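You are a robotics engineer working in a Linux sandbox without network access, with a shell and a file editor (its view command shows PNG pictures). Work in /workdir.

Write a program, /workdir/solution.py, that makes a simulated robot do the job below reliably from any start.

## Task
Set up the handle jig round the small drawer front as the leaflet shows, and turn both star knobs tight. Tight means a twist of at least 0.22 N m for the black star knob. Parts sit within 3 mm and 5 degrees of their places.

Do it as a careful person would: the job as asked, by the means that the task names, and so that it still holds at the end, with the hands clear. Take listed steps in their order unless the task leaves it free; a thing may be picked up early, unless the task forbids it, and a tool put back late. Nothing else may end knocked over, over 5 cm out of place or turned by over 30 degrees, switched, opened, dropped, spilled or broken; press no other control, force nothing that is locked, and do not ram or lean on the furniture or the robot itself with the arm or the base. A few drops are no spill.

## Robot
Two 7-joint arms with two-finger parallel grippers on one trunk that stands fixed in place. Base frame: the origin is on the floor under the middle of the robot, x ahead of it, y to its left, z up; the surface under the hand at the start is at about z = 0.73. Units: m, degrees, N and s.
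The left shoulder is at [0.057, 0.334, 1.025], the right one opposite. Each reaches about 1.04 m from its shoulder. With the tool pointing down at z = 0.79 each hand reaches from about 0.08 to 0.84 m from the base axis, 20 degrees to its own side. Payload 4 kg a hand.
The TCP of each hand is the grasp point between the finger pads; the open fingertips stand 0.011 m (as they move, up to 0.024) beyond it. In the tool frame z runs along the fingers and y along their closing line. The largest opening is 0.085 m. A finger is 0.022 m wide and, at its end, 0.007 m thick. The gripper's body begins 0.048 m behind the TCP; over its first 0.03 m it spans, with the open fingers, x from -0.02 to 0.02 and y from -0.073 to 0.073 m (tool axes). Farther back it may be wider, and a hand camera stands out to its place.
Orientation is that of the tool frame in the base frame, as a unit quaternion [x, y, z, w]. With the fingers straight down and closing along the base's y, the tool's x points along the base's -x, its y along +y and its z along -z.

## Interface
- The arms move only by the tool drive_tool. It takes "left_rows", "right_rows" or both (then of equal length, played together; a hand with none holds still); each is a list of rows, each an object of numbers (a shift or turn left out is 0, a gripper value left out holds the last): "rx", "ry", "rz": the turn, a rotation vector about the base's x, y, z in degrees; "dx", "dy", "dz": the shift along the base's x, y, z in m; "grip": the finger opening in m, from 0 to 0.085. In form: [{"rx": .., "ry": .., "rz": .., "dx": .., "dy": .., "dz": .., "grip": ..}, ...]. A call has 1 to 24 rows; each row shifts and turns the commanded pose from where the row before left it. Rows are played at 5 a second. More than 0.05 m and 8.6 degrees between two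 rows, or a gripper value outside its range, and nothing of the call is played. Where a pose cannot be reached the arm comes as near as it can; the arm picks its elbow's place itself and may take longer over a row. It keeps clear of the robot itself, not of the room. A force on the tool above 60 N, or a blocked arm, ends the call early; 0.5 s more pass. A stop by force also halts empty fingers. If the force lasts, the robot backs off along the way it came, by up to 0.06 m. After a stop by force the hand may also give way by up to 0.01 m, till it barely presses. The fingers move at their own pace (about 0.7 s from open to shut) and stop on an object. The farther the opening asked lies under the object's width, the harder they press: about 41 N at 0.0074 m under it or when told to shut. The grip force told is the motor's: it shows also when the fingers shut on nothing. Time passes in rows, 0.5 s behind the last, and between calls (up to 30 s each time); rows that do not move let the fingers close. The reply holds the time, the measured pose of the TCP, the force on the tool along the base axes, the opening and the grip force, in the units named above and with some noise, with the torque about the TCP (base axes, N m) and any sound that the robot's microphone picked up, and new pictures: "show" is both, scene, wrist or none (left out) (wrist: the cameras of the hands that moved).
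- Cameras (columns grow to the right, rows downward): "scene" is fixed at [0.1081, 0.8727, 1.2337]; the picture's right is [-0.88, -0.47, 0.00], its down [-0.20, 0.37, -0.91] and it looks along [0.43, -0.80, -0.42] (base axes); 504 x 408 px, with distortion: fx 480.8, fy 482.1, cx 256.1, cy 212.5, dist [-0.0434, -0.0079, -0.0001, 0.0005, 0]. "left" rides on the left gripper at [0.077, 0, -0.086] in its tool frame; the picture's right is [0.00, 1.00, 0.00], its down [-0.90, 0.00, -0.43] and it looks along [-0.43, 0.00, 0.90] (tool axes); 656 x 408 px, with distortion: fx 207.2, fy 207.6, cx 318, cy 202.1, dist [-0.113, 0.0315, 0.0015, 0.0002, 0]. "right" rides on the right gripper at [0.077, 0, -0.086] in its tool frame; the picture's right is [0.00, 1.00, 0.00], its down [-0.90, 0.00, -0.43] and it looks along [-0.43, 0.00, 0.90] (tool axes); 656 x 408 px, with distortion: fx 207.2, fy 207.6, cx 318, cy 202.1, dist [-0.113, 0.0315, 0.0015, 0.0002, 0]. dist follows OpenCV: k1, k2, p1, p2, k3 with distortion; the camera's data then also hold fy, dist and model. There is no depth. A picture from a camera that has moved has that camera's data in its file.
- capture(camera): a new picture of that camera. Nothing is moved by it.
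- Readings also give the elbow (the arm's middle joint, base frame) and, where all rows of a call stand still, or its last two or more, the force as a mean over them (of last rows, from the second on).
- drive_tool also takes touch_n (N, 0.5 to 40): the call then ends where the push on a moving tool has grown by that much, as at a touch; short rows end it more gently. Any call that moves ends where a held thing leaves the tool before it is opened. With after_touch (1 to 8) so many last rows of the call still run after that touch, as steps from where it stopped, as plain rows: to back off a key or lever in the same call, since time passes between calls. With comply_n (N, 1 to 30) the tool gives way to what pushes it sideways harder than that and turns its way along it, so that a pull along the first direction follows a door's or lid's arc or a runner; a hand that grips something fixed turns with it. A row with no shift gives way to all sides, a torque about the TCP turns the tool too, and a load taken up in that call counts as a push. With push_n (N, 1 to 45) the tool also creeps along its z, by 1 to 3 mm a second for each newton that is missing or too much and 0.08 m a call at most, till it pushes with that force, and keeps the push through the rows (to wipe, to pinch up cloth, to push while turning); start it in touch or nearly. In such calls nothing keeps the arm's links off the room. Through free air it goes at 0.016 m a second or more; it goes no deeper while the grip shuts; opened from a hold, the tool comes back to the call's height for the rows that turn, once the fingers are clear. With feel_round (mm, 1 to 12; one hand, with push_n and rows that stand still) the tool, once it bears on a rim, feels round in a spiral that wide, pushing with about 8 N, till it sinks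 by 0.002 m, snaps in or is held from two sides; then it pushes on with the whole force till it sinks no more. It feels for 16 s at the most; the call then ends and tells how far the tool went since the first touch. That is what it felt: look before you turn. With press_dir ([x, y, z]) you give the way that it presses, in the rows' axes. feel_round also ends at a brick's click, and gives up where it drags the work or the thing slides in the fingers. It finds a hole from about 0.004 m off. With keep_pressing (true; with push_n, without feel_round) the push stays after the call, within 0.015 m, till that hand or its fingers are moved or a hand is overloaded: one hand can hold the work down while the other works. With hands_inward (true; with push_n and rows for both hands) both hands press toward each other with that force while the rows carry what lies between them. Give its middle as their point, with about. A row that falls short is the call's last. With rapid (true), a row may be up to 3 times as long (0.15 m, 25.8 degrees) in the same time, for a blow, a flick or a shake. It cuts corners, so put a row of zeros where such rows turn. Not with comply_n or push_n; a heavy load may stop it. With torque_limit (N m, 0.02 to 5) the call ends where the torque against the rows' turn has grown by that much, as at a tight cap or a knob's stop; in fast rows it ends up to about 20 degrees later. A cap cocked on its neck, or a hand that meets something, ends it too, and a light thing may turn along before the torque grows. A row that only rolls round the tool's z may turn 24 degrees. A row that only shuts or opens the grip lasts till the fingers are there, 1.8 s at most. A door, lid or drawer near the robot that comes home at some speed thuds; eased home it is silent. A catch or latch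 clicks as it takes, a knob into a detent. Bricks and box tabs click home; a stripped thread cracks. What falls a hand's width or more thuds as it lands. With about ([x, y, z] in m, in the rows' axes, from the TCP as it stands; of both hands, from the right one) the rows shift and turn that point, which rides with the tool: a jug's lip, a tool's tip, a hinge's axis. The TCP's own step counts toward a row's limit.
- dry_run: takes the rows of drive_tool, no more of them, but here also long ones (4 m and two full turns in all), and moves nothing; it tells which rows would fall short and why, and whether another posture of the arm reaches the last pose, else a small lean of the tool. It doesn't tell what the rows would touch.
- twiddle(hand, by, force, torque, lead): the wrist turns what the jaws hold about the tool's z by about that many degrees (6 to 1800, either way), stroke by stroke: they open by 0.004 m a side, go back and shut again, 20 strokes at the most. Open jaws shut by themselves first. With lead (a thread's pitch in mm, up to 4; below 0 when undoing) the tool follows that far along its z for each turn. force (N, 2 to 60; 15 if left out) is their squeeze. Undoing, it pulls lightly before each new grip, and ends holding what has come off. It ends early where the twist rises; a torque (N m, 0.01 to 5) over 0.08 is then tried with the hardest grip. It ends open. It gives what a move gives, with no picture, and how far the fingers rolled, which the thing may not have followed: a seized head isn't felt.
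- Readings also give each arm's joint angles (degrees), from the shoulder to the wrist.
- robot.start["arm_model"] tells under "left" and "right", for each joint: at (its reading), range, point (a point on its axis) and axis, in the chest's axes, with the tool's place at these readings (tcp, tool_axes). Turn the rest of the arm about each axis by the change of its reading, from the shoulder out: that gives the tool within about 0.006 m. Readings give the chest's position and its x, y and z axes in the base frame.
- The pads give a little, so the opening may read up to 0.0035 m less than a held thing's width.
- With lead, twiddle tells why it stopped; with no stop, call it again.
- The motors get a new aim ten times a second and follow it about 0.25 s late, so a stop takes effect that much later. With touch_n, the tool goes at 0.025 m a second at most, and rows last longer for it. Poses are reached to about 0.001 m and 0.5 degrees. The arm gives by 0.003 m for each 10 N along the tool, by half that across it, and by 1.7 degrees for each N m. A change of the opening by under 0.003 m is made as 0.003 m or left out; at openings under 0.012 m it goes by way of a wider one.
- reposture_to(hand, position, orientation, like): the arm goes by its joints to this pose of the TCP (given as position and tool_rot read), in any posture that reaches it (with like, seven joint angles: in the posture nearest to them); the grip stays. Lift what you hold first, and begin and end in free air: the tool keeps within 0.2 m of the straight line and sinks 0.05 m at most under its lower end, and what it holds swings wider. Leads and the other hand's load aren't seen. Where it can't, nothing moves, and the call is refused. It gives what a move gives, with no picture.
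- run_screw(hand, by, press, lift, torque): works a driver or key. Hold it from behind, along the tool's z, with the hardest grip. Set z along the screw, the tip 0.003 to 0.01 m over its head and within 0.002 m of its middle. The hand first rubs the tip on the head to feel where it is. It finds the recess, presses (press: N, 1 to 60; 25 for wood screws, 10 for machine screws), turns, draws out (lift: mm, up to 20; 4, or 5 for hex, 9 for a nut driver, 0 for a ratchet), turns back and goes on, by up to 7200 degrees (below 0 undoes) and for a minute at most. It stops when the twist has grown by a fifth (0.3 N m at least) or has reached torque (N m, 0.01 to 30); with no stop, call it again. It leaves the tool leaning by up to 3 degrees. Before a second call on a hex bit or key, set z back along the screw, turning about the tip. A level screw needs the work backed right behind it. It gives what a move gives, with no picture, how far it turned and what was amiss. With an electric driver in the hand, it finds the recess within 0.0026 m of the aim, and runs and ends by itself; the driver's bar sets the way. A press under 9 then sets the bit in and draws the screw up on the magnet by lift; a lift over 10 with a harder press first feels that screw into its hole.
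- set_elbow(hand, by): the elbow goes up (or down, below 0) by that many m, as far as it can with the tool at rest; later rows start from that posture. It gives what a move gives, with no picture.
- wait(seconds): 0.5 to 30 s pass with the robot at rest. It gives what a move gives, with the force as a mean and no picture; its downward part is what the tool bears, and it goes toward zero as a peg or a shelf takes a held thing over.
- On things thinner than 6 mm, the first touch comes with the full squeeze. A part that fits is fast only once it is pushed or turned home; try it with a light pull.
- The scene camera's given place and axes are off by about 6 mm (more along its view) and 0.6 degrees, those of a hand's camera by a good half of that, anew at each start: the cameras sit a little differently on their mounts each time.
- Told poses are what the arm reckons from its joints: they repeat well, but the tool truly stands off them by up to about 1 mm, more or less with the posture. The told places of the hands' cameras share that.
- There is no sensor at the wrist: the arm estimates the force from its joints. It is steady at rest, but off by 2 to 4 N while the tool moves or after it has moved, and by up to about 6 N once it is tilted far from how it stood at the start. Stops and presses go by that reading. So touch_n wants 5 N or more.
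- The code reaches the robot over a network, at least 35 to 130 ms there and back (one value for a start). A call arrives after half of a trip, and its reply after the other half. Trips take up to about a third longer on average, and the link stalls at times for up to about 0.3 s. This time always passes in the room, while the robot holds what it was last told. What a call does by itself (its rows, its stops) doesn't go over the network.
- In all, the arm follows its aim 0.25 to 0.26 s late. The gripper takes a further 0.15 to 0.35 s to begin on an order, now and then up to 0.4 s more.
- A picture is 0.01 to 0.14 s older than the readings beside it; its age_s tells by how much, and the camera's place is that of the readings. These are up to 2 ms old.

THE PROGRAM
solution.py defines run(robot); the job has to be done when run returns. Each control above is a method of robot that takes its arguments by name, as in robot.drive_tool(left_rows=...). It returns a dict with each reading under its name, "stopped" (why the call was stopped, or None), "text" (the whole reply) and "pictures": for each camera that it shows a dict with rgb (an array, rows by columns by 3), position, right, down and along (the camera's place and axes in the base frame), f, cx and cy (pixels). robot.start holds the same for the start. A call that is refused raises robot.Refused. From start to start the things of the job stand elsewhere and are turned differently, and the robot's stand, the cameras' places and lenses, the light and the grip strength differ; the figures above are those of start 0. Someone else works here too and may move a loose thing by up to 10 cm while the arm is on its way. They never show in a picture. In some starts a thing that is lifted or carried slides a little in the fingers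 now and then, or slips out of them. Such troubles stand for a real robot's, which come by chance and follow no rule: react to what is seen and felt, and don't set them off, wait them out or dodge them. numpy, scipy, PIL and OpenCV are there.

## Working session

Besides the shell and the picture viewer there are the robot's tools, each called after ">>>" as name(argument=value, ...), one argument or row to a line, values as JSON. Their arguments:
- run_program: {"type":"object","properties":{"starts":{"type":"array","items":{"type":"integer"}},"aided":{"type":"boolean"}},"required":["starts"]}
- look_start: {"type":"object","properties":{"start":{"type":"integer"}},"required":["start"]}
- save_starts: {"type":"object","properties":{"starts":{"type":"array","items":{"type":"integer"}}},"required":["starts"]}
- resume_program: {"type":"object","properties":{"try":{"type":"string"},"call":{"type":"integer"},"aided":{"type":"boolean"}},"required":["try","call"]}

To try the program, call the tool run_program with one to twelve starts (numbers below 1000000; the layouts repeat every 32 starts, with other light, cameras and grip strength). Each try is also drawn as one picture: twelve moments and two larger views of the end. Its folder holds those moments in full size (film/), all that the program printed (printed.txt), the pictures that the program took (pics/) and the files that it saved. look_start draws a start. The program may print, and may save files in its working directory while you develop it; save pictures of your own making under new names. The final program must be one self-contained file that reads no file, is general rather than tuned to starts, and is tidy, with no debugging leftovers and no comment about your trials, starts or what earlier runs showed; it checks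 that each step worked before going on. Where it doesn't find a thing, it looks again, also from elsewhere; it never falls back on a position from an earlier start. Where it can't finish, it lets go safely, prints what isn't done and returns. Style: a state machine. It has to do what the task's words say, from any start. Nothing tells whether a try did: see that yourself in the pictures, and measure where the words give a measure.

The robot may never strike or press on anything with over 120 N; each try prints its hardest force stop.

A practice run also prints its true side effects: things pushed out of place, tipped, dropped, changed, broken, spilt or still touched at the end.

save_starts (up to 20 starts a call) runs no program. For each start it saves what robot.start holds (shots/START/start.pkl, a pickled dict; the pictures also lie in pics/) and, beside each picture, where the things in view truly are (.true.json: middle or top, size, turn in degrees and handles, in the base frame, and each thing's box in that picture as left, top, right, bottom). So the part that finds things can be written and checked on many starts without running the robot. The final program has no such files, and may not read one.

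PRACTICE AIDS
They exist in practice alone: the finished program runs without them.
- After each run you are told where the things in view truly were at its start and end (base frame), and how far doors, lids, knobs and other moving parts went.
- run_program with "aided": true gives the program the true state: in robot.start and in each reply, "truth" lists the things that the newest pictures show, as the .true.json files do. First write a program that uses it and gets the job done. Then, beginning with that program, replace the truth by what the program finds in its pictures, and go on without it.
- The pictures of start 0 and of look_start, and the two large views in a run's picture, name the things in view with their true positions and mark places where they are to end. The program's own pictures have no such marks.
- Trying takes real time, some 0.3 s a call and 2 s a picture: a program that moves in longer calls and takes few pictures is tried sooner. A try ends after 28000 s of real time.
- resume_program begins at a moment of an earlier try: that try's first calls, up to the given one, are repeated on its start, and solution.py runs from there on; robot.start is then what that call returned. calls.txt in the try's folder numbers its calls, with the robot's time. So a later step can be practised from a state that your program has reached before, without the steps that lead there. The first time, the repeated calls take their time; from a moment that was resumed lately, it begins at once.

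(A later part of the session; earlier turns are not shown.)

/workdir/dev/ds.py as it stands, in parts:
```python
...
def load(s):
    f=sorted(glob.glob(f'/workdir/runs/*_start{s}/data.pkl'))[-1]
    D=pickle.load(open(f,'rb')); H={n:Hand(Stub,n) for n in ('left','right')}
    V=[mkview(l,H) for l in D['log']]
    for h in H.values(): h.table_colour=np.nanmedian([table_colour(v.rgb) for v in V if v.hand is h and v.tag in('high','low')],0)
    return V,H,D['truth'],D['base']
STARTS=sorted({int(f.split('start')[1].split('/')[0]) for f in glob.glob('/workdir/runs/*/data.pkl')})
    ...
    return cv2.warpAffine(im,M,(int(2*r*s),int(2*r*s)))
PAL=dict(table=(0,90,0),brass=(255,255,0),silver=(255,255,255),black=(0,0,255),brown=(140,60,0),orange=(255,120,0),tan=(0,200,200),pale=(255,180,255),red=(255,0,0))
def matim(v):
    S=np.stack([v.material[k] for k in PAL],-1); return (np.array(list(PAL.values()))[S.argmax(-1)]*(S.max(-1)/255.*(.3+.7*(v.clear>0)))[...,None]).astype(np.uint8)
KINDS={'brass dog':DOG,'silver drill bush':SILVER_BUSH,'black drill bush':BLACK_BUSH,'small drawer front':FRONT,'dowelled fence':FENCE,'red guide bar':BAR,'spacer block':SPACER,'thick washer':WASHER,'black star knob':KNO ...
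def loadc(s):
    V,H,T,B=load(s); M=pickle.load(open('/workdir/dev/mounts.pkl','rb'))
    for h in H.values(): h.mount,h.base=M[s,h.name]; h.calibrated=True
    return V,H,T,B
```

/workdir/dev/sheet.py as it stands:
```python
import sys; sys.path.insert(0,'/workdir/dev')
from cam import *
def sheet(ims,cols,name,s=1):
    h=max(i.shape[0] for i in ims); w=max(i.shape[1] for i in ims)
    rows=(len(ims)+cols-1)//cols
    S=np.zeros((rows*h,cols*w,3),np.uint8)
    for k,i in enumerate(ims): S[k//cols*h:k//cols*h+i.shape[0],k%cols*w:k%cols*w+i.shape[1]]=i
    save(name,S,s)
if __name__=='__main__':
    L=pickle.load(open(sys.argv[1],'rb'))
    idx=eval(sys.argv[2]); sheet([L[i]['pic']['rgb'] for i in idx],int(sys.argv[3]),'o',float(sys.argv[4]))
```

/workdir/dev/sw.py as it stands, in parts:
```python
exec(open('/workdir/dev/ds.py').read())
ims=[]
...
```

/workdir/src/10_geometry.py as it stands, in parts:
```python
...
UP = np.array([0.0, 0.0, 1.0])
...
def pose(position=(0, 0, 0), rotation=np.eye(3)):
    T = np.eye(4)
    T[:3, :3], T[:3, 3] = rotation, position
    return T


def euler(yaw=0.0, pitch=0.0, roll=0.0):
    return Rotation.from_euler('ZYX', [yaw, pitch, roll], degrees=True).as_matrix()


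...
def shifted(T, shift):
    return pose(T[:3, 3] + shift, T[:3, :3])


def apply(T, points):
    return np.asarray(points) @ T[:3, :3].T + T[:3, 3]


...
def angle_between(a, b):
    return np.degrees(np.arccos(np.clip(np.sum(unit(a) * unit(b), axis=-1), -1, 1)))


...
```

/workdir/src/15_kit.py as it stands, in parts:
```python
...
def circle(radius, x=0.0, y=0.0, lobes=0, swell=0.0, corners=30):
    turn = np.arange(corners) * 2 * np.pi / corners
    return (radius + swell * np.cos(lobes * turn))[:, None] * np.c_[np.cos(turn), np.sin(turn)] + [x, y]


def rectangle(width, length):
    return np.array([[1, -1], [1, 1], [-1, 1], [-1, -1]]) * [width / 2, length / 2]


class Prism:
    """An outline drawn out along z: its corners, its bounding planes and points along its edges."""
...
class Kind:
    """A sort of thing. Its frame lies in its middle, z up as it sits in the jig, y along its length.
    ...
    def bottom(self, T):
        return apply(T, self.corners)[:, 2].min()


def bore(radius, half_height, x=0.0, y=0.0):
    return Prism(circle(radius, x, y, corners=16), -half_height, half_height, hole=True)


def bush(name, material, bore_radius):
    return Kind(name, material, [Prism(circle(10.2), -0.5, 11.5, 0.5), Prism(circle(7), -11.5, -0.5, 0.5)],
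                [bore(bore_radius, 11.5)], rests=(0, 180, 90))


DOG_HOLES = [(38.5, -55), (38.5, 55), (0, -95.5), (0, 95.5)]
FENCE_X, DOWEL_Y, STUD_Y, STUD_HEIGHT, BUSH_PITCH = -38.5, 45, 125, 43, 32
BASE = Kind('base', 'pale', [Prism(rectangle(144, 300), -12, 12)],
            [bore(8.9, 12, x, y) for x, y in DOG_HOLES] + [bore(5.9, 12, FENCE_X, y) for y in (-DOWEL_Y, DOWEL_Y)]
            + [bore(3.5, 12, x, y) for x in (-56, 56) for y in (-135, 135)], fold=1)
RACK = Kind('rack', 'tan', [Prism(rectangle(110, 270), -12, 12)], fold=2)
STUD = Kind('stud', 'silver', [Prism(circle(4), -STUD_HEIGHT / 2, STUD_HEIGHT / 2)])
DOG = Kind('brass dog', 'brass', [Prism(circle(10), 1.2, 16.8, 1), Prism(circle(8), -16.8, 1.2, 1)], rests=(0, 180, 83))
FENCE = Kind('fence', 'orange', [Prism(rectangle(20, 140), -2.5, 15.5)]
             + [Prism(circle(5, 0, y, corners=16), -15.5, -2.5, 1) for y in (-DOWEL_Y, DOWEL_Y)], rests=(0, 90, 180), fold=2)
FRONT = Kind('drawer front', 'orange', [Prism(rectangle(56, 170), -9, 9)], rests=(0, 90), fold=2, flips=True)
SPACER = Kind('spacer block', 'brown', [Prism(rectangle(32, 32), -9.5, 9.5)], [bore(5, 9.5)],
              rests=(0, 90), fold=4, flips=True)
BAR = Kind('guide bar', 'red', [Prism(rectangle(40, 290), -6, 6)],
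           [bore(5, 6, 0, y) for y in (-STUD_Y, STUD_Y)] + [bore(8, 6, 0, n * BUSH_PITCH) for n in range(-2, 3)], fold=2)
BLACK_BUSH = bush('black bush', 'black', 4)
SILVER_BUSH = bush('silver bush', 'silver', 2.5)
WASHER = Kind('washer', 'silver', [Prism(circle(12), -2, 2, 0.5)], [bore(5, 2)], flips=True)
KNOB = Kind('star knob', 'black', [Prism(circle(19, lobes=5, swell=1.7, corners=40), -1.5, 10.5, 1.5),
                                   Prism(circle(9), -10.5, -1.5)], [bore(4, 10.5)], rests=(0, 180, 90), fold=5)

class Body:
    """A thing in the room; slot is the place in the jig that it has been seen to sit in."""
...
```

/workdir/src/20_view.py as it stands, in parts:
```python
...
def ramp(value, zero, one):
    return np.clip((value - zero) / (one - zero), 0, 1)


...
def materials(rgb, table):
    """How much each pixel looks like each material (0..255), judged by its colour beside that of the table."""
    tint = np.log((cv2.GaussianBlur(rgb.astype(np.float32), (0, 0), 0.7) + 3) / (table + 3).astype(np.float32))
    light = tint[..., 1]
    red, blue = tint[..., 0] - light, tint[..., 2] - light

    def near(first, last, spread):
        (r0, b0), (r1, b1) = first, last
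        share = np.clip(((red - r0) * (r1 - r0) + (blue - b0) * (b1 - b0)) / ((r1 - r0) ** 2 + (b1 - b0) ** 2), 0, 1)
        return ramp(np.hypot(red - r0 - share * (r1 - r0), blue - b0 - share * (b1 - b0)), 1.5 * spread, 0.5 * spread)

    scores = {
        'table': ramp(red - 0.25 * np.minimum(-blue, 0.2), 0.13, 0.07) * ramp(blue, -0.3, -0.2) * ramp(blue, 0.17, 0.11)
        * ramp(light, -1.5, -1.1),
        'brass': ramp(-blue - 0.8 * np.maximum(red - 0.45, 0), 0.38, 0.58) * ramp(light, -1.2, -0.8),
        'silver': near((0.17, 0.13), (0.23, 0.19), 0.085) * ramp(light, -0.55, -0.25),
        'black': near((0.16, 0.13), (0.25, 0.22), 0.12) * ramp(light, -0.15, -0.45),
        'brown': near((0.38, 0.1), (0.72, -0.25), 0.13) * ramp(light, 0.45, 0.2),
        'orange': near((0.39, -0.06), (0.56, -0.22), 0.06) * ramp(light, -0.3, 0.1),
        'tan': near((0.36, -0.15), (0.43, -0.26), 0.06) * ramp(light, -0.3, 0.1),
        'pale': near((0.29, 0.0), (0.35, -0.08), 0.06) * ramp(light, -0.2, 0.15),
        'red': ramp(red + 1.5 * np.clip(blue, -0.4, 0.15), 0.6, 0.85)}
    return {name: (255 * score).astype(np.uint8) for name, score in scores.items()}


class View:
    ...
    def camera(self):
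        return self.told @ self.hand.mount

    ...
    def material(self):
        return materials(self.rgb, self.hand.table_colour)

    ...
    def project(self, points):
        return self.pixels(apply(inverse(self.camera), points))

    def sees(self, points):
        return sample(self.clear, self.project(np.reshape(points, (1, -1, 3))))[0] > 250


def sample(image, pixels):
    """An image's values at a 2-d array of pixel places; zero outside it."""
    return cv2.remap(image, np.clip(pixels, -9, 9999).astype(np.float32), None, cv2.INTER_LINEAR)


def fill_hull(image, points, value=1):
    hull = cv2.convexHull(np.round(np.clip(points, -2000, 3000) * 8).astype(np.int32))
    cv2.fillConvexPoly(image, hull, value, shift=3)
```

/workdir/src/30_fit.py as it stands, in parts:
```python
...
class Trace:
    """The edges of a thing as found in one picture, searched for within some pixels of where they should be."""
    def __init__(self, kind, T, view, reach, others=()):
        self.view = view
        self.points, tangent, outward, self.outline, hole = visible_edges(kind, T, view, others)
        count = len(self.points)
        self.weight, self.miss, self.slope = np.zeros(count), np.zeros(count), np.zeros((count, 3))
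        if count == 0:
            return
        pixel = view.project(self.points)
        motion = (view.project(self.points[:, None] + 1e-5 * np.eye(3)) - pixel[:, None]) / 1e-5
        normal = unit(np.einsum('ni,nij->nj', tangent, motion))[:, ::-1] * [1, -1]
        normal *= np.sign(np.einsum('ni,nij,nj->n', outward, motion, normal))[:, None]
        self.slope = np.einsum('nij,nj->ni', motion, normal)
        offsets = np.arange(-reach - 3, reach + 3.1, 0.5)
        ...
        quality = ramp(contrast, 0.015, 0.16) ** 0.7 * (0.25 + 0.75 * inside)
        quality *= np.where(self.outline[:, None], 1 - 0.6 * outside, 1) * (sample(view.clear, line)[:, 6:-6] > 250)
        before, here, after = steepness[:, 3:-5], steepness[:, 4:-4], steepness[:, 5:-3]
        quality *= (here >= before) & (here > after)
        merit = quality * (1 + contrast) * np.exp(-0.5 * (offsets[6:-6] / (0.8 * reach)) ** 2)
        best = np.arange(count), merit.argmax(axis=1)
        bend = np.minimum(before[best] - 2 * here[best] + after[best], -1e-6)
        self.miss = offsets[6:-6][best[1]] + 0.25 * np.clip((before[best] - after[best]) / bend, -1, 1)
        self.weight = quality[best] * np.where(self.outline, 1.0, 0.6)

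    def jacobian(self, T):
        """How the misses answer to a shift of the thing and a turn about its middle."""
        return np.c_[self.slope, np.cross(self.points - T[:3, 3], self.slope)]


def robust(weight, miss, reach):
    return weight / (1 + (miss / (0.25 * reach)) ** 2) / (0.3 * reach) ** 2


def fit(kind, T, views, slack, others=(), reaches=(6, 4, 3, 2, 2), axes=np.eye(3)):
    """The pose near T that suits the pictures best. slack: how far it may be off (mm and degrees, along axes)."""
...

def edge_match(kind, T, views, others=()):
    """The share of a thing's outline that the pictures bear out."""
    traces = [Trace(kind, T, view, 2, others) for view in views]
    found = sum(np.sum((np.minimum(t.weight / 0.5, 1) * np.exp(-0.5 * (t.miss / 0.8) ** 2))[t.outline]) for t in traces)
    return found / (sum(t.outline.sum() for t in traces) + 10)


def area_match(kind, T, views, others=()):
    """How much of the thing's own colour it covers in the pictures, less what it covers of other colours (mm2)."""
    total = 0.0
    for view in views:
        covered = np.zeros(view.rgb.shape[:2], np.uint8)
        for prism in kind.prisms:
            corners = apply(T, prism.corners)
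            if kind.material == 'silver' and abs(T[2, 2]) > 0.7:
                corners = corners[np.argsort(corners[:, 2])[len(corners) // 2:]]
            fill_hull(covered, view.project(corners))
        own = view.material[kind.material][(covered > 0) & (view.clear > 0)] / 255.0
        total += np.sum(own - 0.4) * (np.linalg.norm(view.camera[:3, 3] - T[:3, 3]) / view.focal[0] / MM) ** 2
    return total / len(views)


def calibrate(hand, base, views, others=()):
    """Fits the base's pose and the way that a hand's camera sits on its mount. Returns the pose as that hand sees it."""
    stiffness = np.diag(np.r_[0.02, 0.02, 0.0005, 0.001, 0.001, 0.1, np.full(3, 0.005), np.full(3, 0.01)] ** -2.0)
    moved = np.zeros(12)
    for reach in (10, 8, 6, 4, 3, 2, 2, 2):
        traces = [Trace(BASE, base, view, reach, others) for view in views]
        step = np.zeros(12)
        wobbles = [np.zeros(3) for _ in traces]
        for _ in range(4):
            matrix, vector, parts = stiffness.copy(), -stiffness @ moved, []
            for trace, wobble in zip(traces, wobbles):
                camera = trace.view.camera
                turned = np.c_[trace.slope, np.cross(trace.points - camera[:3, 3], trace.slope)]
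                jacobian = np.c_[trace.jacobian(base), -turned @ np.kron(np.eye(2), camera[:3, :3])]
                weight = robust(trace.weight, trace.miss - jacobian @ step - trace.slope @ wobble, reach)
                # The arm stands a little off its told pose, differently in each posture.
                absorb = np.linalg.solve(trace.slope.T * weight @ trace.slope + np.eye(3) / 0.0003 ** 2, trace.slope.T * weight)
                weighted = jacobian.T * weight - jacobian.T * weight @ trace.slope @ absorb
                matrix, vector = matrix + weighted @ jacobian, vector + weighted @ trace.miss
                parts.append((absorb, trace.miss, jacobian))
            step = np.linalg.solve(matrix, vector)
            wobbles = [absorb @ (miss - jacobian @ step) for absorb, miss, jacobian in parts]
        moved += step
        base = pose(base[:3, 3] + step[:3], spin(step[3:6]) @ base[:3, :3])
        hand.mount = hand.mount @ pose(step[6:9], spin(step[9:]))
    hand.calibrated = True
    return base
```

View /workdir/v/o.png

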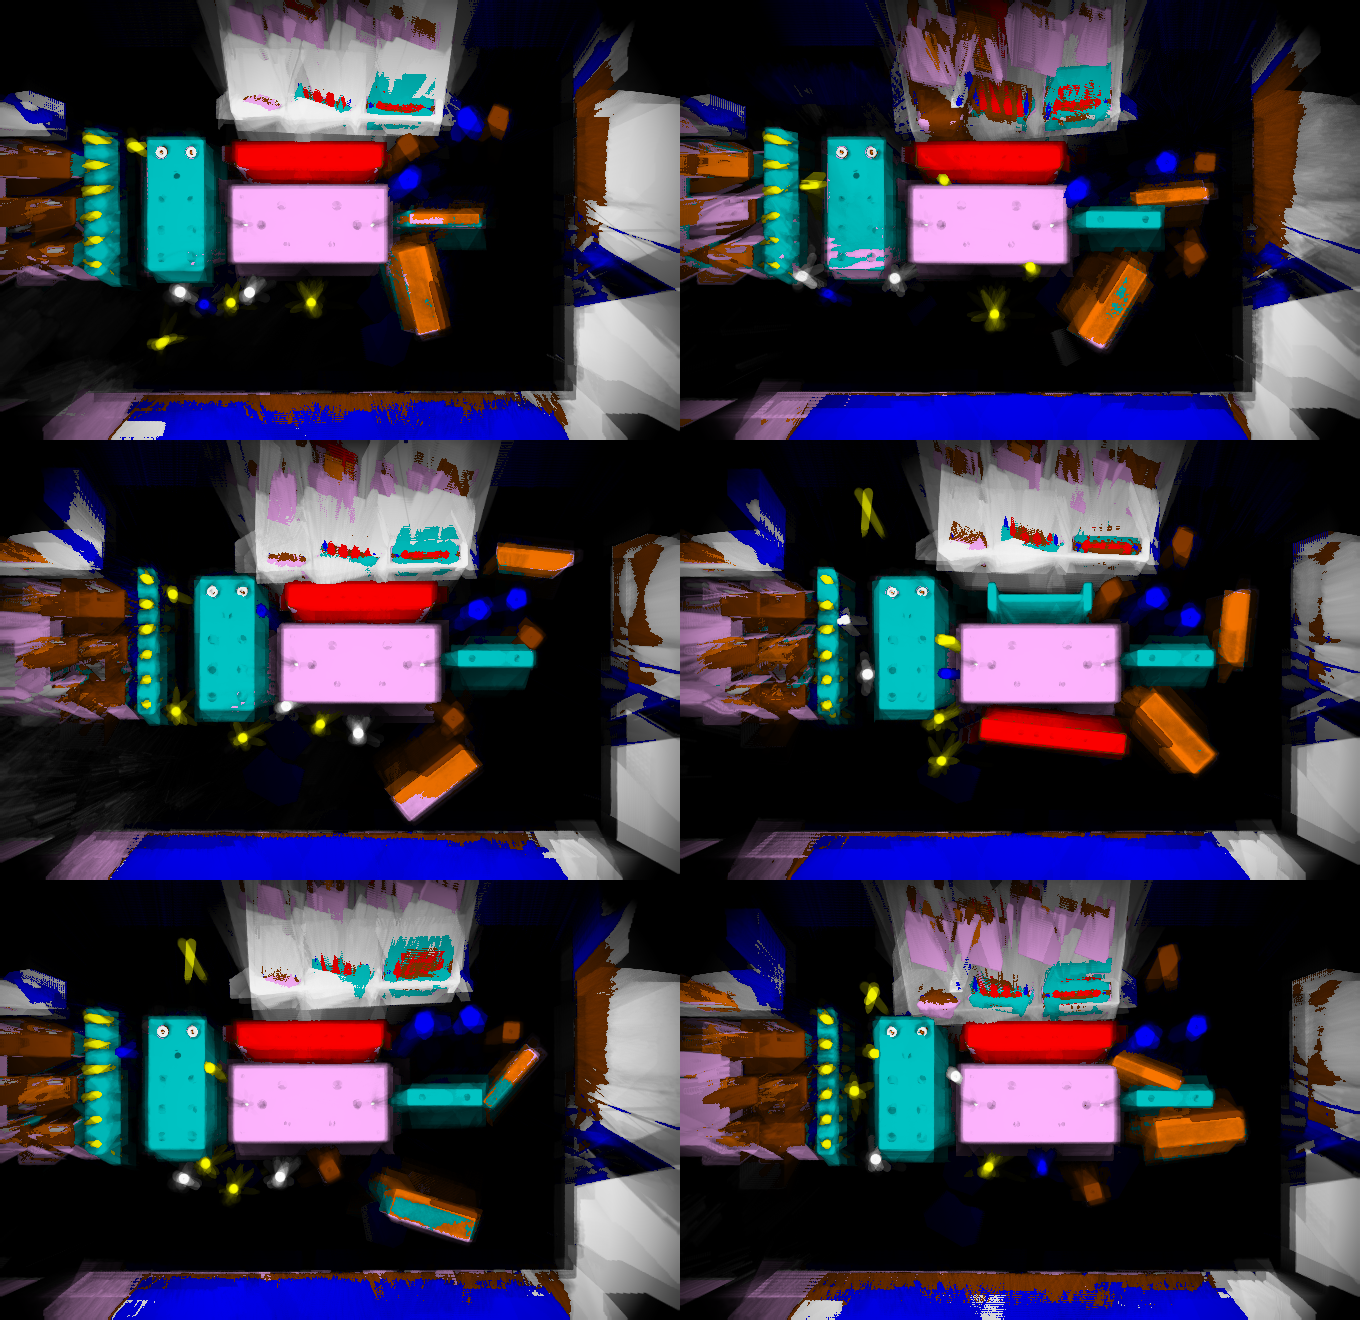

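```bash
cd /workdir && python - <<'EOF'
import re
p='src/20_view.py'; s=open(p).read()
s=s.replace("""        'orange': near((0.39, -0.06), (0.56, -0.22), 0.06) * ramp(light, -0.3, 0.1),
        'tan': near((0.36, -0.15), (0.43, -0.26), 0.06) * ramp(light, -0.3, 0.1),
        'pale': near((0.29, 0.0), (0.35, -0.08), 0.06) * ramp(light, -0.2, 0.15),
""","""        'wood': near((0.3, 0.0), (0.52, -0.26), 0.12) * ramp(light, -0.3, 0.1),
""")
open(p,'w').write(s)
p='src/15_kit.py'; s=open(p).read()
s=s.replace("'pale'","'wood'").replace("'tan'","'wood'").replace("'orange'","'wood'")
open(p,'w').write(s)
p='dev/ds.py'; s=open(p).read()
s=s.replace("orange=(255,120,0),tan=(0,200,200),pale=(255,180,255),","wood=(0,200,200),")
open(p,'w').write(s)
p='src/30_fit.py'; s=open(p).read()
a=s.index("def area_match"); b=s.index("def calibrate")
s=s[:a]+'''def area_match(kind, T, views, others=()):
    """How well a thing's own colour fills its shape in the pictures, and keeps out of the rim round it (-1..1)."""
    inside, outside = [], []
    for view in views:
        shapes = [apply(T, prism.corners) for prism in kind.prisms]
        if kind.material == 'silver' and abs(T[2, 2]) > 0.7:
            shapes = [corners[np.argsort(corners[:, 2])[len(corners) // 2:]] for corners in shapes]
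        shapes = [view.project(corners) for corners in shapes]
        low = np.clip(np.vstack(shapes).min(axis=0) - 5, 0, view.rgb.shape[1::-1]).astype(int)
        high = np.clip(np.vstack(shapes).max(axis=0) + 6, 0, view.rgb.shape[1::-1]).astype(int)
        if np.any(high <= low):
            continue
        window = slice(low[1], high[1]), slice(low[0], high[0])
        own, clear = view.material[kind.material][window], view.clear[window].copy()
        covered = np.zeros_like(clear)
        for shape in shapes:
            fill_hull(covered, shape - low)
        inside.append(own[(covered > 0) & (clear > 0)])
        outside.append(own[(cv2.dilate(covered, np.ones((7, 7))) > covered) & (clear > 0)])
    inside, outside = (np.concatenate([*values, np.zeros(5)]).mean() / 255 for values in (inside, outside))
    return inside - outside


'''+s[b:]
open(p,'w').write(s)
EOF
cat > src/40_find.py <<'EOF'


# ---------------------------------------------------------------------------------------------- finding things

TABLE_Z = 0.730
CELL = 0.002
MAP_ORIGIN, MAP_SHAPE = np.array([0.16, -0.68]), (440, 680)


def lay_out(views, pictures, z):
    """Lays one grey picture of each view on the map at a height: their mean (0..1), with near, steep views counting most."""
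    total, weights = np.zeros((2, *MAP_SHAPE), np.float32)
    for view, picture in zip(views, pictures):
        eye = view.camera[:3, 3]
        low, high = (np.clip((eye[:2] + way * (eye[2] - z) - MAP_ORIGIN) // (4 * CELL), 0, np.array(MAP_SHAPE) // 4).astype(int)
                     for way in (-1.5, 1.5))
        x, y = np.meshgrid(*[MAP_ORIGIN[n] + CELL * (4 * np.arange(low[n], high[n]) + 1.5) for n in (0, 1)], indexing='ij')
        points = np.dstack([x, y, np.full_like(x, z)])
        distance = np.linalg.norm(points - eye, axis=-1)
        pixels, weight = (cv2.resize(coarse.astype(np.float32), None, fx=4, fy=4) for coarse in
                          (view.project(points), ramp((eye[2] - z) / distance, 0.55, 1) / distance ** 2))
        window = slice(4 * low[0], 4 * high[0]), slice(4 * low[1], 4 * high[1])
        weights[window] += weight * sample(view.clear, pixels)
        total[window] += weight * sample(np.minimum(picture, view.clear), pixels)
    return total / (weights + 300)


def footprint(kind, T, origin=MAP_ORIGIN, shape=MAP_SHAPE):
    covered = np.zeros(shape, np.uint8)
    for prism in kind.prisms:
        fill_hull(covered, ((apply(T, prism.corners)[:, :2] - origin) / CELL)[:, ::-1])
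    return covered


def grown(mask, cells):
    return cv2.dilate(mask, cv2.getStructuringElement(cv2.MORPH_ELLIPSE, (2 * cells + 1,) * 2))


def turns(kind, span):
    """Angles across a span, so close together that the thing's ends move by a few mm from one to the next."""
    return np.arange(0, span, span / np.ceil(span / np.clip(np.degrees(0.006 / kind.radius), 3, 24)))


def resting(kind, place, heading, rest, support):
    T = pose(rotation=euler(heading, rest))
    return shifted(T, np.r_[place[:2], support - kind.bottom(T)])


def sightings(kind, views, support, taken):
    """Where the map of a thing's colour best shows its shape, if it stands on a support of that height: (place, heading)."""
    plan = lay_out(views, [view.material[kind.material] for view in views], support + 0.85 * kind.size[2]) * (taken == 0)
    half = int(kind.radius / CELL) + 5
    best, best_heading = np.zeros((2, *MAP_SHAPE), np.float32)
    for heading in turns(kind, 360 / max(kind.fold, 2)) if kind.fold else [0.0]:
        inner = footprint(kind, pose(rotation=euler(heading)), -half * CELL, (2 * half + 1,) * 2).astype(np.float32)
        ring = grown(inner, 4) - grown(inner, 1)
        answer = cv2.filter2D(plan, -1, inner / inner.sum() - 0.8 * ring / ring.sum(), borderType=cv2.BORDER_CONSTANT)
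        best_heading[answer > best] = heading
        best = np.maximum(best, answer)
    while best.max() > 0.15:
        cell = np.unravel_index(best.argmax(), MAP_SHAPE)
        place = MAP_ORIGIN + CELL * np.array(cell)
        yield place, best_heading[cell], best[cell]
        best[grown(footprint(kind, resting(kind, place, best_heading[cell], 0, support)), 3) > 0] = 0


def best_views(views, point, count):
    near = sorted((view for view in views if view.sees(point)[0]), key=lambda view: np.linalg.norm(view.camera[:3, 3] - point))
    return near[:count]


def likeness(kind, T, views, others):
    return 0.7 * edge_match(kind, T, views, others) + 0.3 * area_match(kind, T, views, others)


def identify(kind, place, heading, support, views, others):
    """Tries every way that a thing can rest at a place against the pictures. Returns the best as a body."""
    views = best_views(views, np.r_[place[:2], support + 0.015], 6)
    best = Body(kind, resting(kind, place, heading, 0, support))
    for rest in kind.rests if views else ():
        headings = [0, 180] if kind.radius > 0.05 else [0] if rest % 180 == 0 else turns(kind, 360)
        guesses = [resting(kind, place, heading + turn, rest, support) for turn in headings]
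        for T in sorted(guesses, key=lambda T: -area_match(kind, T, views))[:2]:
            T = fit(kind, T, views, [8, 8, 1.5, 1, 1, 15], others)
            score = likeness(kind, T, views, others)
            if score > best.score:
                best = Body(kind, T, score)
    return best
EOF
cat > dev/det.py <<'EOF'
exec(open('/workdir/dev/ds.py').read())
from itertools import islice
for s in eval(sys.argv[1]):
    V,H,TT,B=loadc(s); vs=[v for v in V if v.tag in('low','high','cal')]
    known=[]; taken=np.zeros(MAP_SHAPE,np.uint8); t0=time.time()
    for k,n in ((BASE,1),(RACK,1),(BAR,1),(FRONT,1),(FENCE,1),(KNOB,2),(SPACER,2),(DOG,4),(WASHER,2),(SILVER_BUSH,2),(BLACK_BUSH,1)):
        sup=TABLE_Z+(0.034 if k is WASHER else 0.006 if k is BAR else 0)
        C=[]
        for place,hd,q in islice(sightings(k,vs,sup,taken),n+8):
            b=identify(k,place,hd,sup,vs,known); b.q=q; b.rank=len(C); C.append(b)
        C.sort(key=lambda b:-b.score); out=[]
        for b in C[:n+1]:
            tr=[t for t in TT if KINDS.get(t['name']) is k and np.linalg.norm(b.position-t['centre'])<0.008]
            tilt=angle_between(b.T[:3,2],UP)
            ok='' if k in(BASE,RACK) else ('*' if tr and (abs(tr[0]['tilt']-tilt)<15 or k.flips and abs(tr[0]['tilt']+tilt-180)<15) else '?' if tr else 'x')
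            out.append(f"{b.score:.2f}{ok}{b.rank}")
        for b in C[:n]:
            known.append(b)
            if k is not RACK: taken|=grown(footprint(k,b.T),1) if k is not BASE or 1 else 0
            elif 1: rack=footprint(k,b.T)
        if k is RACK: taken0=taken.copy(); taken|=rack
        if k is FENCE: taken&=~rack
        print(k.name[:3]+k.name.split()[-1][:1]+':'+','.join(out),end=' ')
    print('| start',s,round(time.time()-t0))
EOF
python dev/det.py 'STARTS'
```

```text
basb:0.850,0.375 racr:0.530,0.257 guib:0.67*0,0.41x2 draf:0.79*0,0.36x1 fenf:0.65*0,0.39x4 stak:0.83*1,0.72*0,0.33x9 spab:0.78*0,0.73*1,0.31x6 brad:0.71*5,0.68*0,0.64*6,0.57*8,0.47x2 wasw:0.84*0,0.78*1,0.32x9 silb:0.87*0,0.86*1,0.40x2 blab:0.78*0,0.38x1 | start 0 23
basb:0.850,0.386 racr:0.510,0.268 guib:0.68*0,0.43x2 draf:0.74*0,0.38x1 fenf:0.82*0,0.52x5 stak:0.84*1,0.78*0,0.35x6 spab:0.75*0,0.65*1,0.32x2 brad:0.77*6,0.75*5,0.66*1,0.63*0,0.49x4 wasw:0.78*0,0.75*1,0.43x2 silb:0.87*1,0.76*0,0.39x4 blab:0.67*0,0.42x4 | start 2 24
basb:0.880,0.365 racr:0.630,0.286 guib:0.63*0,0.40x2 draf:0.77*0,0.37x1 fenf:0.89*0,0.42x3 stak:0.83*1,0.81*0,0.38x3 spab:0.81*0,0.78*1,0.35x5 brad:0.72*1,0.71*2,0.71*0,0.61*9,0.45x6 wasw:0.84*0,0.83*1,0.23x5 silb:0.87*0,0.57*1,0.40x2 blab:0.60*0,0.37x1 | start 4 22
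basb:0.770,0.437 racr:0.540,0.248 guib:0.54*0,0.39x2 draf:0.75*0,0.36x1 fenf:0.83*0,0.55x4 stak:0.73*0,0.69*1,0.35x2 spab:0.73*0,0.73*1,0.32x9 brad:0.72*0,0.61*2,0.54*5,0.49*10,0.45x1 wasw:0.76*0,0.67*2,0.39x4 silb:0.81*0,0.80*1,0.40x2 blab:0.63*0,0.38x1 | start 5 22
basb:0.770,0.424 racr:0.620,0.267 guib:0.59*0,0.41x2 draf:0.77*0,0.41x4 fenf:0.68*0,0.54x2 stak:0.80*1,0.77*0,0.30x3 spab:0.78*1,0.75*0,0.33x2 brad:0.72*1,0.70*2,0.70*5,0.63*0,0.43x4 wasw:0.84*1,0.79*0,0.35x3 silb:0.84*1,0.79*0,0.36x2 blab:0.72*0,0.40x1 | start 11 23
basb:0.900,0.437 racr:0.680,0.277 guib:0.64*0,0.34x2 draf:0.80*0,0.37x1 fenf:0.83*0,0.44x8 stak:0.85*0,0.85*1,0.38x3 spab:0.76*1,0.67*0,0.36x3 brad:0.73*0,0.68*5,0.63*4,0.58*7,0.45x1 wasw:0.82*0,0.82*1,0.35x7 silb:0.84*1,0.82*0,0.39x8 blab:0.60*0,0.42x3 | start 12 23
basb:0.900,0.365 racr:0.630,0.322 guib:0.68*0,0.31x1 draf:0.75*0,0.47x1 fenf:0.75*0,0.45x5 stak:0.80*1,0.78*0,0.32x2 spab:0.78*0,0.68*1,0.28x2 brad:0.74*8,0.72*9,0.72*0,0.70*6,0.41x2 wasw:0.83*0,0.80*4,0.38x2 silb:0.83*0,0.81*1,0.40x3 blab:0.59*0,0.41x2 | start 14 23
basb:0.900,0.395 racr:0.660,0.332 guib:0.66*0,0.40x2 draf:0.79*0,0.40x1 fenf:0.86*0,0.42x2 stak:0.81*1,0.79*0,0.40x8 spab:0.77*1,0.74*0,0.28x7 brad:0.71*1,0.69*4,0.69*8,0.60*0,0.46x5 wasw:0.80*5,0.77*6,0.45x1 silb:0.88*1,0.86*0,0.36x8 blab:0.54*0,0.40x2 | start 18 23
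basb:0.880,0.364 racr:0.540,0.255 guib:0.68*0,0.36x2 draf:0.80*0,0.33x1 fenf:0.65*0,0.51x3 stak:0.78*1,0.76*0,0.33x3 spab:0.78*0,0.70*1,0.30x9 brad:0.73*0,0.70*1,0.69*6,0.67*2,0.45x3 wasw:0.73*5,0.71*6,0.33x4 silb:0.86*0,0.80*1,0.36x2 blab:0.61*0,0.40x1 | start 19 22
basb:0.880,0.437 racr:0.690,0.254 guib:0.59*0,0.33x1 draf:0.80*0,0.37x1 fenf:0.86*0,0.47x1 stak:0.83*0,0.83?1,0.31x3 spab:0.75*1,0.65*0,0.39x4 brad:0.76*3,0.72*8,0.66*1,0.61*9,0.45x0 wasw:0.80*1,0.79*0,0.32x3 silb:0.88*0,0.57*1,0.40x2 blab:0.73*0,0.43x4 | start 20 22
basb:0.770,0.375 racr:0.540,0.328 guib:0.62*0,0.38x2 draf:0.79*0,0.36x1 fenf:0.81*0,0.48x7 stak:0.79*1,0.70*0,0.37x3 spab:0.70*0,0.65*1,0.28x6 brad:0.69*5,0.64*7,0.61*0,0.60*1,0.46x3 wasw:0.83*1,0.77*0,0.39x6 silb:0.80*1,0.72*0,0.39x2 blab:0.64*0,0.38x2 | start 27 22
basb:0.900,0.464 racr:0.680,0.263 guib:0.66*0,0.34x1 draf:0.77*0,0.33x1 fenf:0.73*0,0.48x2 stak:0.82*1,0.82*0,0.27x6 spab:0.73*0,0.72*1,0.34x2 brad:0.74*1,0.70*2,0.67*0,0.67*8,0.46x7 wasw:0.82*2,0.80*4,0.23x6 silb:0.88*0,0.86*1,0.36x2 blab:0.71*0,0.37x1 | start 31 22
```

```bash
cd /workdir && cat >> dev/det.py <<'EOF'
    DET=pickle.load(open('/workdir/dev/det.pkl','rb')) if os.path.exists('/workdir/dev/det.pkl') else {}
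    DET[s]=[(b.kind.name,b.T) for b in known]; pickle.dump(DET,open('/workdir/dev/det.pkl','wb'))
EOF
(python dev/det.py 'STARTS[:6]' >/dev/null; python dev/det.py 'STARTS[6:]' >/dev/null)
cat > dev/dims.py <<'EOF'
exec(open('/workdir/dev/ds.py').read())
DET=pickle.load(open('/workdir/dev/det.pkl','rb'))
ALL={k.name:k for k in (BASE,RACK,BAR,FRONT,FENCE,KNOB,SPACER,DOG,WASHER,SILVER_BUSH,BLACK_BUSH)}
def mkbush(n,m): return lambda p:Kind(n,m,[Prism(circle(p[0]),p[1],11.5,.5),Prism(circle(p[2]),-11.5,p[1],.5)],[bore(p[3],11.5)],rests=(0,180,90))
MK={'rack':([110,270,12],lambda p:Kind('rack','wood',[Prism(rectangle(p[0],p[1]),-12,p[2])],fold=2)),
'base':([144,300,8.9,38.5,55,95.5,5.9,-38.5,45],lambda p:Kind('base','wood',[Prism(rectangle(p[0],p[1]),-12,12)],[bore(p[2],12,x,y) for x,y in [(p[3],-p[4]),(p[3],p[4]),(0,-p[5]),(0,p[5])]]+[bore(p[6],12,p[7],y) for y in (-p[8],p[8])],fold=1)),
'guide bar':([40,290,5,125,8,32],lambda p:Kind('guide bar','red',[Prism(rectangle(p[0],p[1]),-6,6)],[bore(p[2],6,0,y) for y in (-p[3],p[3])]+[bore(p[4],6,0,n*p[5]) for n in range(-2,3)],fold=2)),
'drawer front':([56,170,9],lambda p:Kind('x','wood',[Prism(rectangle(p[0],p[1]),-9,p[2])])),
'fence':([20,140,-2.5,5,45],lambda p:Kind('x','wood',[Prism(rectangle(p[0],p[1]),p[2],15.5)]+[Prism(circle(p[3],0,y,corners=16),-15.5,p[2],1) for y in (-p[4],p[4])])),
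'star knob':([19,1.7,-1.5,9,4],lambda p:Kind('x','black',[Prism(circle(p[0],lobes=5,swell=p[1],corners=40),p[2],10.5,1.5),Prism(circle(p[3]),-10.5,p[2])],[bore(p[4],10.5)])),
'spacer block':([32,32,5],lambda p:Kind('x','brown',[Prism(rectangle(p[0],p[1]),-9.5,9.5)],[bore(p[2],9.5)])),
'brass dog':([10,1.2,8],lambda p:Kind('x','brass',[Prism(circle(p[0]),p[1],16.8,1),Prism(circle(p[2]),-16.8,p[1],1)])),
'washer':([12,5],lambda p:Kind('x','silver',[Prism(circle(p[0]),-2,2,.5)],[bore(p[1],2)])),
'silver bush':([10.2,-.5,7,2.5],mkbush('x','silver')),'black bush':([10.2,-.5,7,4],mkbush('x','black'))}
def edgeidx(k,T,pts):
    from scipy.spatial import cKDTree
    return cKDTree(apply(T,k.edges[:,:3])).query(pts)[1]
names=sys.argv[1].split(',') if len(sys.argv)>1 else list(MK)
P={n:np.array(MK[n][0],float) for n in names}
for it,reach in enumerate((4,3,2)):
    acc={n:[np.eye(len(P[n]))*.5,np.zeros(len(P[n]))] for n in names}; Z={n:[] for n in names}
    for s in STARTS:
        V,H,TT,B=loadc(s); bodies=[Body(ALL[n],T) for n,T in DET[s]]
        for b in bodies:
            n=b.kind.name
            if n not in names: continue
            p=P[n]; k=MK[n][1](p); oth=[o for o in bodies if o is not b]
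            dE=[]
            for i in range(len(p)):
                k2=MK[n][1](p+1e-4*np.eye(len(p))[i]); 
                if len(k2.edges)!=len(k.edges): k2=MK[n][1](p-1e-4*np.eye(len(p))[i]); sg=-1
                else: sg=1
                dE.append(sg*(k2.edges[:,:3]-k.edges[:,:3])/1e-4)
            dE=np.array(dE)
            for h in H.values():
                vs=best_views([v for v in V if v.hand is h],b.position,9)
                if not vs or np.linalg.norm(vs[0].camera[:3,3]-b.position)>.3 or len(vs)<4: continue
                T=fit(k,b.T,vs,[8,8,3,1,1,15],oth,reaches=(4,3,2)); Z[n].append(k.bottom(T)-TABLE_Z)
                J=[];m=[];w=[]
                for v in vs:
                    t=Trace(k,T,v,reach,oth)
                    if not len(t.points): continue
                    idx=edgeidx(k,T,t.points)
                    J.append(np.c_[t.jacobian(T),np.einsum('pni,ni->np',dE[:,idx]@T[:3,:3].T,t.slope)]); m.append(t.miss); w.append(robust(t.weight,t.miss,reach))
                J,m,w=np.vstack(J),np.concatenate(m),np.concatenate(w)
                A=J.T*w@J; g=J.T*w@m; A[:6,:6]+=np.diag(np.array([.01,.01,.0003 if n not in('washer','guide bar') else .0005,.01,.01,.2])**-2.)
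                g[2]+=-(k.bottom(T)-TABLE_Z)/.0003**2*(abs(k.bottom(T)-TABLE_Z)<.0025)
                S=A[6:,:6]@np.linalg.inv(A[:6,:6]); acc[n][0]+=A[6:,6:]-S@A[:6,6:]; acc[n][1]+=g[6:]-S@g[:6]
    for n in names:
        P[n]=P[n]+1.3*np.linalg.solve(*acc[n]); print(it,n,P[n].round(2),'sd',np.sqrt(np.diag(np.linalg.inv(acc[n][0]))).round(2),'z',np.round(np.median(Z[n])*1e3,1))
EOF
time python dev/dims.py | tail -11
```

```text
2 rack [109.86 264.98  11.95] sd [0.02 0.1  0.08] z -0.8
2 base [143.82 299.6    8.94  37.9   54.49  95.64   5.82 -38.99  45.16] sd [0.02 0.04 0.01 0.05 0.05 0.02 0.03 0.04 0.05] z -0.0
2 guide bar [ 39.31 289.45   4.52 124.87   7.43  31.95] sd [0.02 0.04 0.02 0.03 0.01 0.01] z 9.6
2 drawer front [ 55.81 169.75   8.44] sd [0.03 0.03 0.07] z 0.2
2 fence [ 19.89 139.66  -1.04   4.56  45.23] sd [0.02 0.04 0.06 0.07 0.1 ] z 0.0
2 star knob [18.42  1.69 -3.33  9.36  4.31] sd [0.01 0.01 0.07 0.14 0.01] z -0.6
2 spacer block [31.38 31.32  4.68] sd [0.02 0.02 0.02] z -0.7
2 brass dog [ 9.77 -0.17  7.15] sd [0.01 0.04 0.01] z 0.1
2 washer [12.02  4.83] sd [0.01 0.01] z 34.1
2 silver bush [10.22 -0.21  6.64  2.25] sd [0.01 0.06 0.03 0.01] z -0.4
2 black bush [10.22 -0.72  6.55  3.91] sd [0.01 0.07 0.03 0.02] z 0.1
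real	2m14.719s
user	2m12.444s
sys	0m1.165s
```

```bash
cd /workdir && python - <<'EOF'
p='src/15_kit.py'; s=open(p).read()
s=s.replace("Prism(circle(10.2), -0.5, 11.5, 0.5), Prism(circle(7), -11.5, -0.5, 0.5)","Prism(circle(10.2), -0.5, 11.5, 0.5), Prism(circle(6.6), -11.5, -0.5, 0.5)")
s=s.replace("rectangle(110, 270)","rectangle(110, 265)")
s=s.replace("[(38.5, -55), (38.5, 55), (0, -95.5), (0, 95.5)]","[(38.5, -54.5), (38.5, 54.5), (0, -95.5), (0, 95.5)]")
s=s.replace("Prism(circle(10), 1.2, 16.8, 1), Prism(circle(8), -16.8, 1.2, 1)","Prism(circle(10), 1.2, 16.8, 1.2), Prism(circle(7.6), -16.8, 1.2, 1)")
s=s.replace("Prism(circle(5, 0, y, corners=16)","Prism(circle(4.7, 0, y, corners=16)")
s=s.replace("[Prism(rectangle(32, 32), -9.5, 9.5)], [bore(5, 9.5)]","[Prism(rectangle(32, 32), -9.5, 9.5, 1)], [bore(4.7, 9.5)]")
s=s.replace("Prism(rectangle(40, 290), -6, 6)]","Prism(rectangle(40, 290), -6, 6, 1)]")
s=s.replace("[bore(5, 6, 0, y) for y in (-STUD_Y, STUD_Y)] + [bore(8, 6, 0,","[bore(4.5, 6, 0, y) for y in (-STUD_Y, STUD_Y)] + [bore(7.4, 6, 0,")
s=s.replace("'silver', 2.5)","'silver', 2.3)").replace("[bore(5, 2)]","[bore(4.8, 2)]")
s=s.replace("Prism(circle(19, lobes=5, swell=1.7, corners=40), -1.5, 10.5, 1.5)","Prism(circle(18.5, lobes=5, swell=1.7, corners=40), -3, 10.5, 1.5)").replace("Prism(circle(9), -10.5, -1.5)], [bore(4, 10.5)]","Prism(circle(9.3), -10.5, -3)], [bore(4.3, 10.5)]")
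open(p,'w').write(s)
EOF
cat > dev/rest.py <<'EOF'
exec(open('/workdir/dev/ds.py').read())
DET=pickle.load(open('/workdir/dev/det.pkl','rb'))
ALL={k.name:k for k in (BASE,RACK,BAR,FRONT,FENCE,KNOB,SPACER,DOG,WASHER,SILVER_BUSH,BLACK_BUSH)}
R={}
for s in STARTS:
    V,H,TT,B=loadc(s); bodies=[Body(ALL[n],T) for n,T in DET[s]]
    for b in bodies:
        k=b.kind
        if k not in (KNOB,BLACK_BUSH,SILVER_BUSH,DOG): continue
        t=[t for t in TT if KINDS.get(t['name']) is k and np.linalg.norm(b.position-t['centre'])<0.008][0]
        out=[]
        for tags in (('low','high','cal'),('close',)):
            vs=[v for v in V if v.tag in tags or v.tag[0] in tags]
            rests=k.rests; sc=[]
            for r in rests:
                k.rests=(r,); sc.append(identify(k,b.position,0 if k is not KNOB else np.degrees(np.arctan2(b.T[1,0],b.T[0,0])),TABLE_Z,vs,[o for o in bodies if o is not b]).score)
            k.rests=rests; i=int(np.argmin([abs(r-t['tilt']) for r in rests]))
            out.append(round(sc[i]-max(np.delete(sc,i)),2))
        R.setdefault((k.name,t['tilt']),[]).append(out)
for k,v in R.items(): v=np.array(v); print(k,len(v),'survey',np.sort(v[:,0])[:6],np.median(v[:,0]),'close',np.sort(v[:,1])[:6],np.median(v[:,1]))
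EOF
python dev/rest.py
```

```text
('star knob', 0) 24 survey [0.05 0.2  0.22 0.24 0.26 0.27] 0.3 close [0.04 0.25 0.25 0.26 0.26 0.27] 0.355
('brass dog', 0) 46 survey [0.1  0.12 0.13 0.14 0.14 0.15] 0.19 close [0.14 0.15 0.15 0.16 0.16 0.16] 0.2
('silver bush', 0) 20 survey [0.02 0.05 0.08 0.1  0.1  0.11] 0.16 close [-0.  0.  0.  0.  0.  0.] 0.035
('black bush', 0) 9 survey [0.05 0.09 0.1  0.1  0.13 0.13] 0.13 close [0.   0.03 0.03 0.03 0.05 0.06] 0.05
('black bush', 180) 2 survey [0.01 0.19] 0.1 close [-0.03  0.2 ] 0.085
('silver bush', 90) 2 survey [0.04 0.06] 0.05 close [0.17 0.23] 0.2
('brass dog', 83) 2 survey [0.19 0.31] 0.25 close [0.35 0.36] 0.355
('silver bush', 180) 2 survey [0.19 0.19] 0.19 close [-0.02  0.1 ] 0.04
('black bush', 90) 1 survey [0.18] 0.18 close [0.31] 0.31
```

```bash
cd /workdir && python - <<'EOF'
p='src/40_find.py'; s=open(p).read()
s=s.replace("""            score = likeness(kind, T, views, others)
""","""            score = likeness(kind, T, views, others)
            if kind.fold in (0, 5) and not kind.flips:
                score -= 0.2 * ramp(abs(kind.bottom(T) - support), 0.0015, 0.008)
""")
open(p,'w').write(s)
p='src/30_fit.py'; s=open(p).read()
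a=s.index("def edge_match"); b=s.index("def area_match")
s=s[:a]+'''def edge_match(kind, T, views, others=()):
    """The share of a thing's edges that the pictures bear out."""
    traces = [Trace(kind, T, view, 2, others) for view in views]
    found = sum(np.sum(np.minimum(2 * trace.weight, trace.worth) * np.exp(-0.5 * (trace.miss / 0.8) ** 2)) for trace in traces)
    return found / (sum(trace.worth.sum() for trace in traces) + 10)


'''+s[b:]
s=s.replace("""        count = len(self.points)
""","""        count, self.worth = len(self.points), np.where(self.outline, 1.0, 0.6)
""").replace("quality[best] * np.where(self.outline, 1.0, 0.6)","quality[best] * self.worth")
open(p,'w').write(s)
EOF
python dev/rest.py
```

```text
('star knob', 0) 24 survey [0.18 0.2  0.29 0.29 0.29 0.32] 0.355 close [0.21 0.22 0.24 0.24 0.25 0.27] 0.34
('brass dog', 0) 46 survey [0.16 0.16 0.18 0.19 0.2  0.2 ] 0.265 close [0.21 0.23 0.23 0.24 0.25 0.27] 0.36
('silver bush', 0) 20 survey [0.35 0.35 0.38 0.4  0.41 0.42] 0.43 close [0.37 0.39 0.4  0.4  0.41 0.41] 0.43
('black bush', 0) 9 survey [0.16 0.18 0.2  0.23 0.24 0.29] 0.24 close [0.24 0.25 0.27 0.36 0.38 0.42] 0.38
('black bush', 180) 2 survey [0.17 0.17] 0.17 close [0.13 0.18] 0.155
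('silver bush', 90) 2 survey [0.1  0.17] 0.135 close [0.2  0.25] 0.225
('brass dog', 83) 2 survey [0.19 0.3 ] 0.245 close [0.32 0.33] 0.325
('silver bush', 180) 2 survey [0.36 0.36] 0.36 close [0.28 0.36] 0.32
('black bush', 90) 1 survey [0.21] 0.21 close [0.34] 0.34
```

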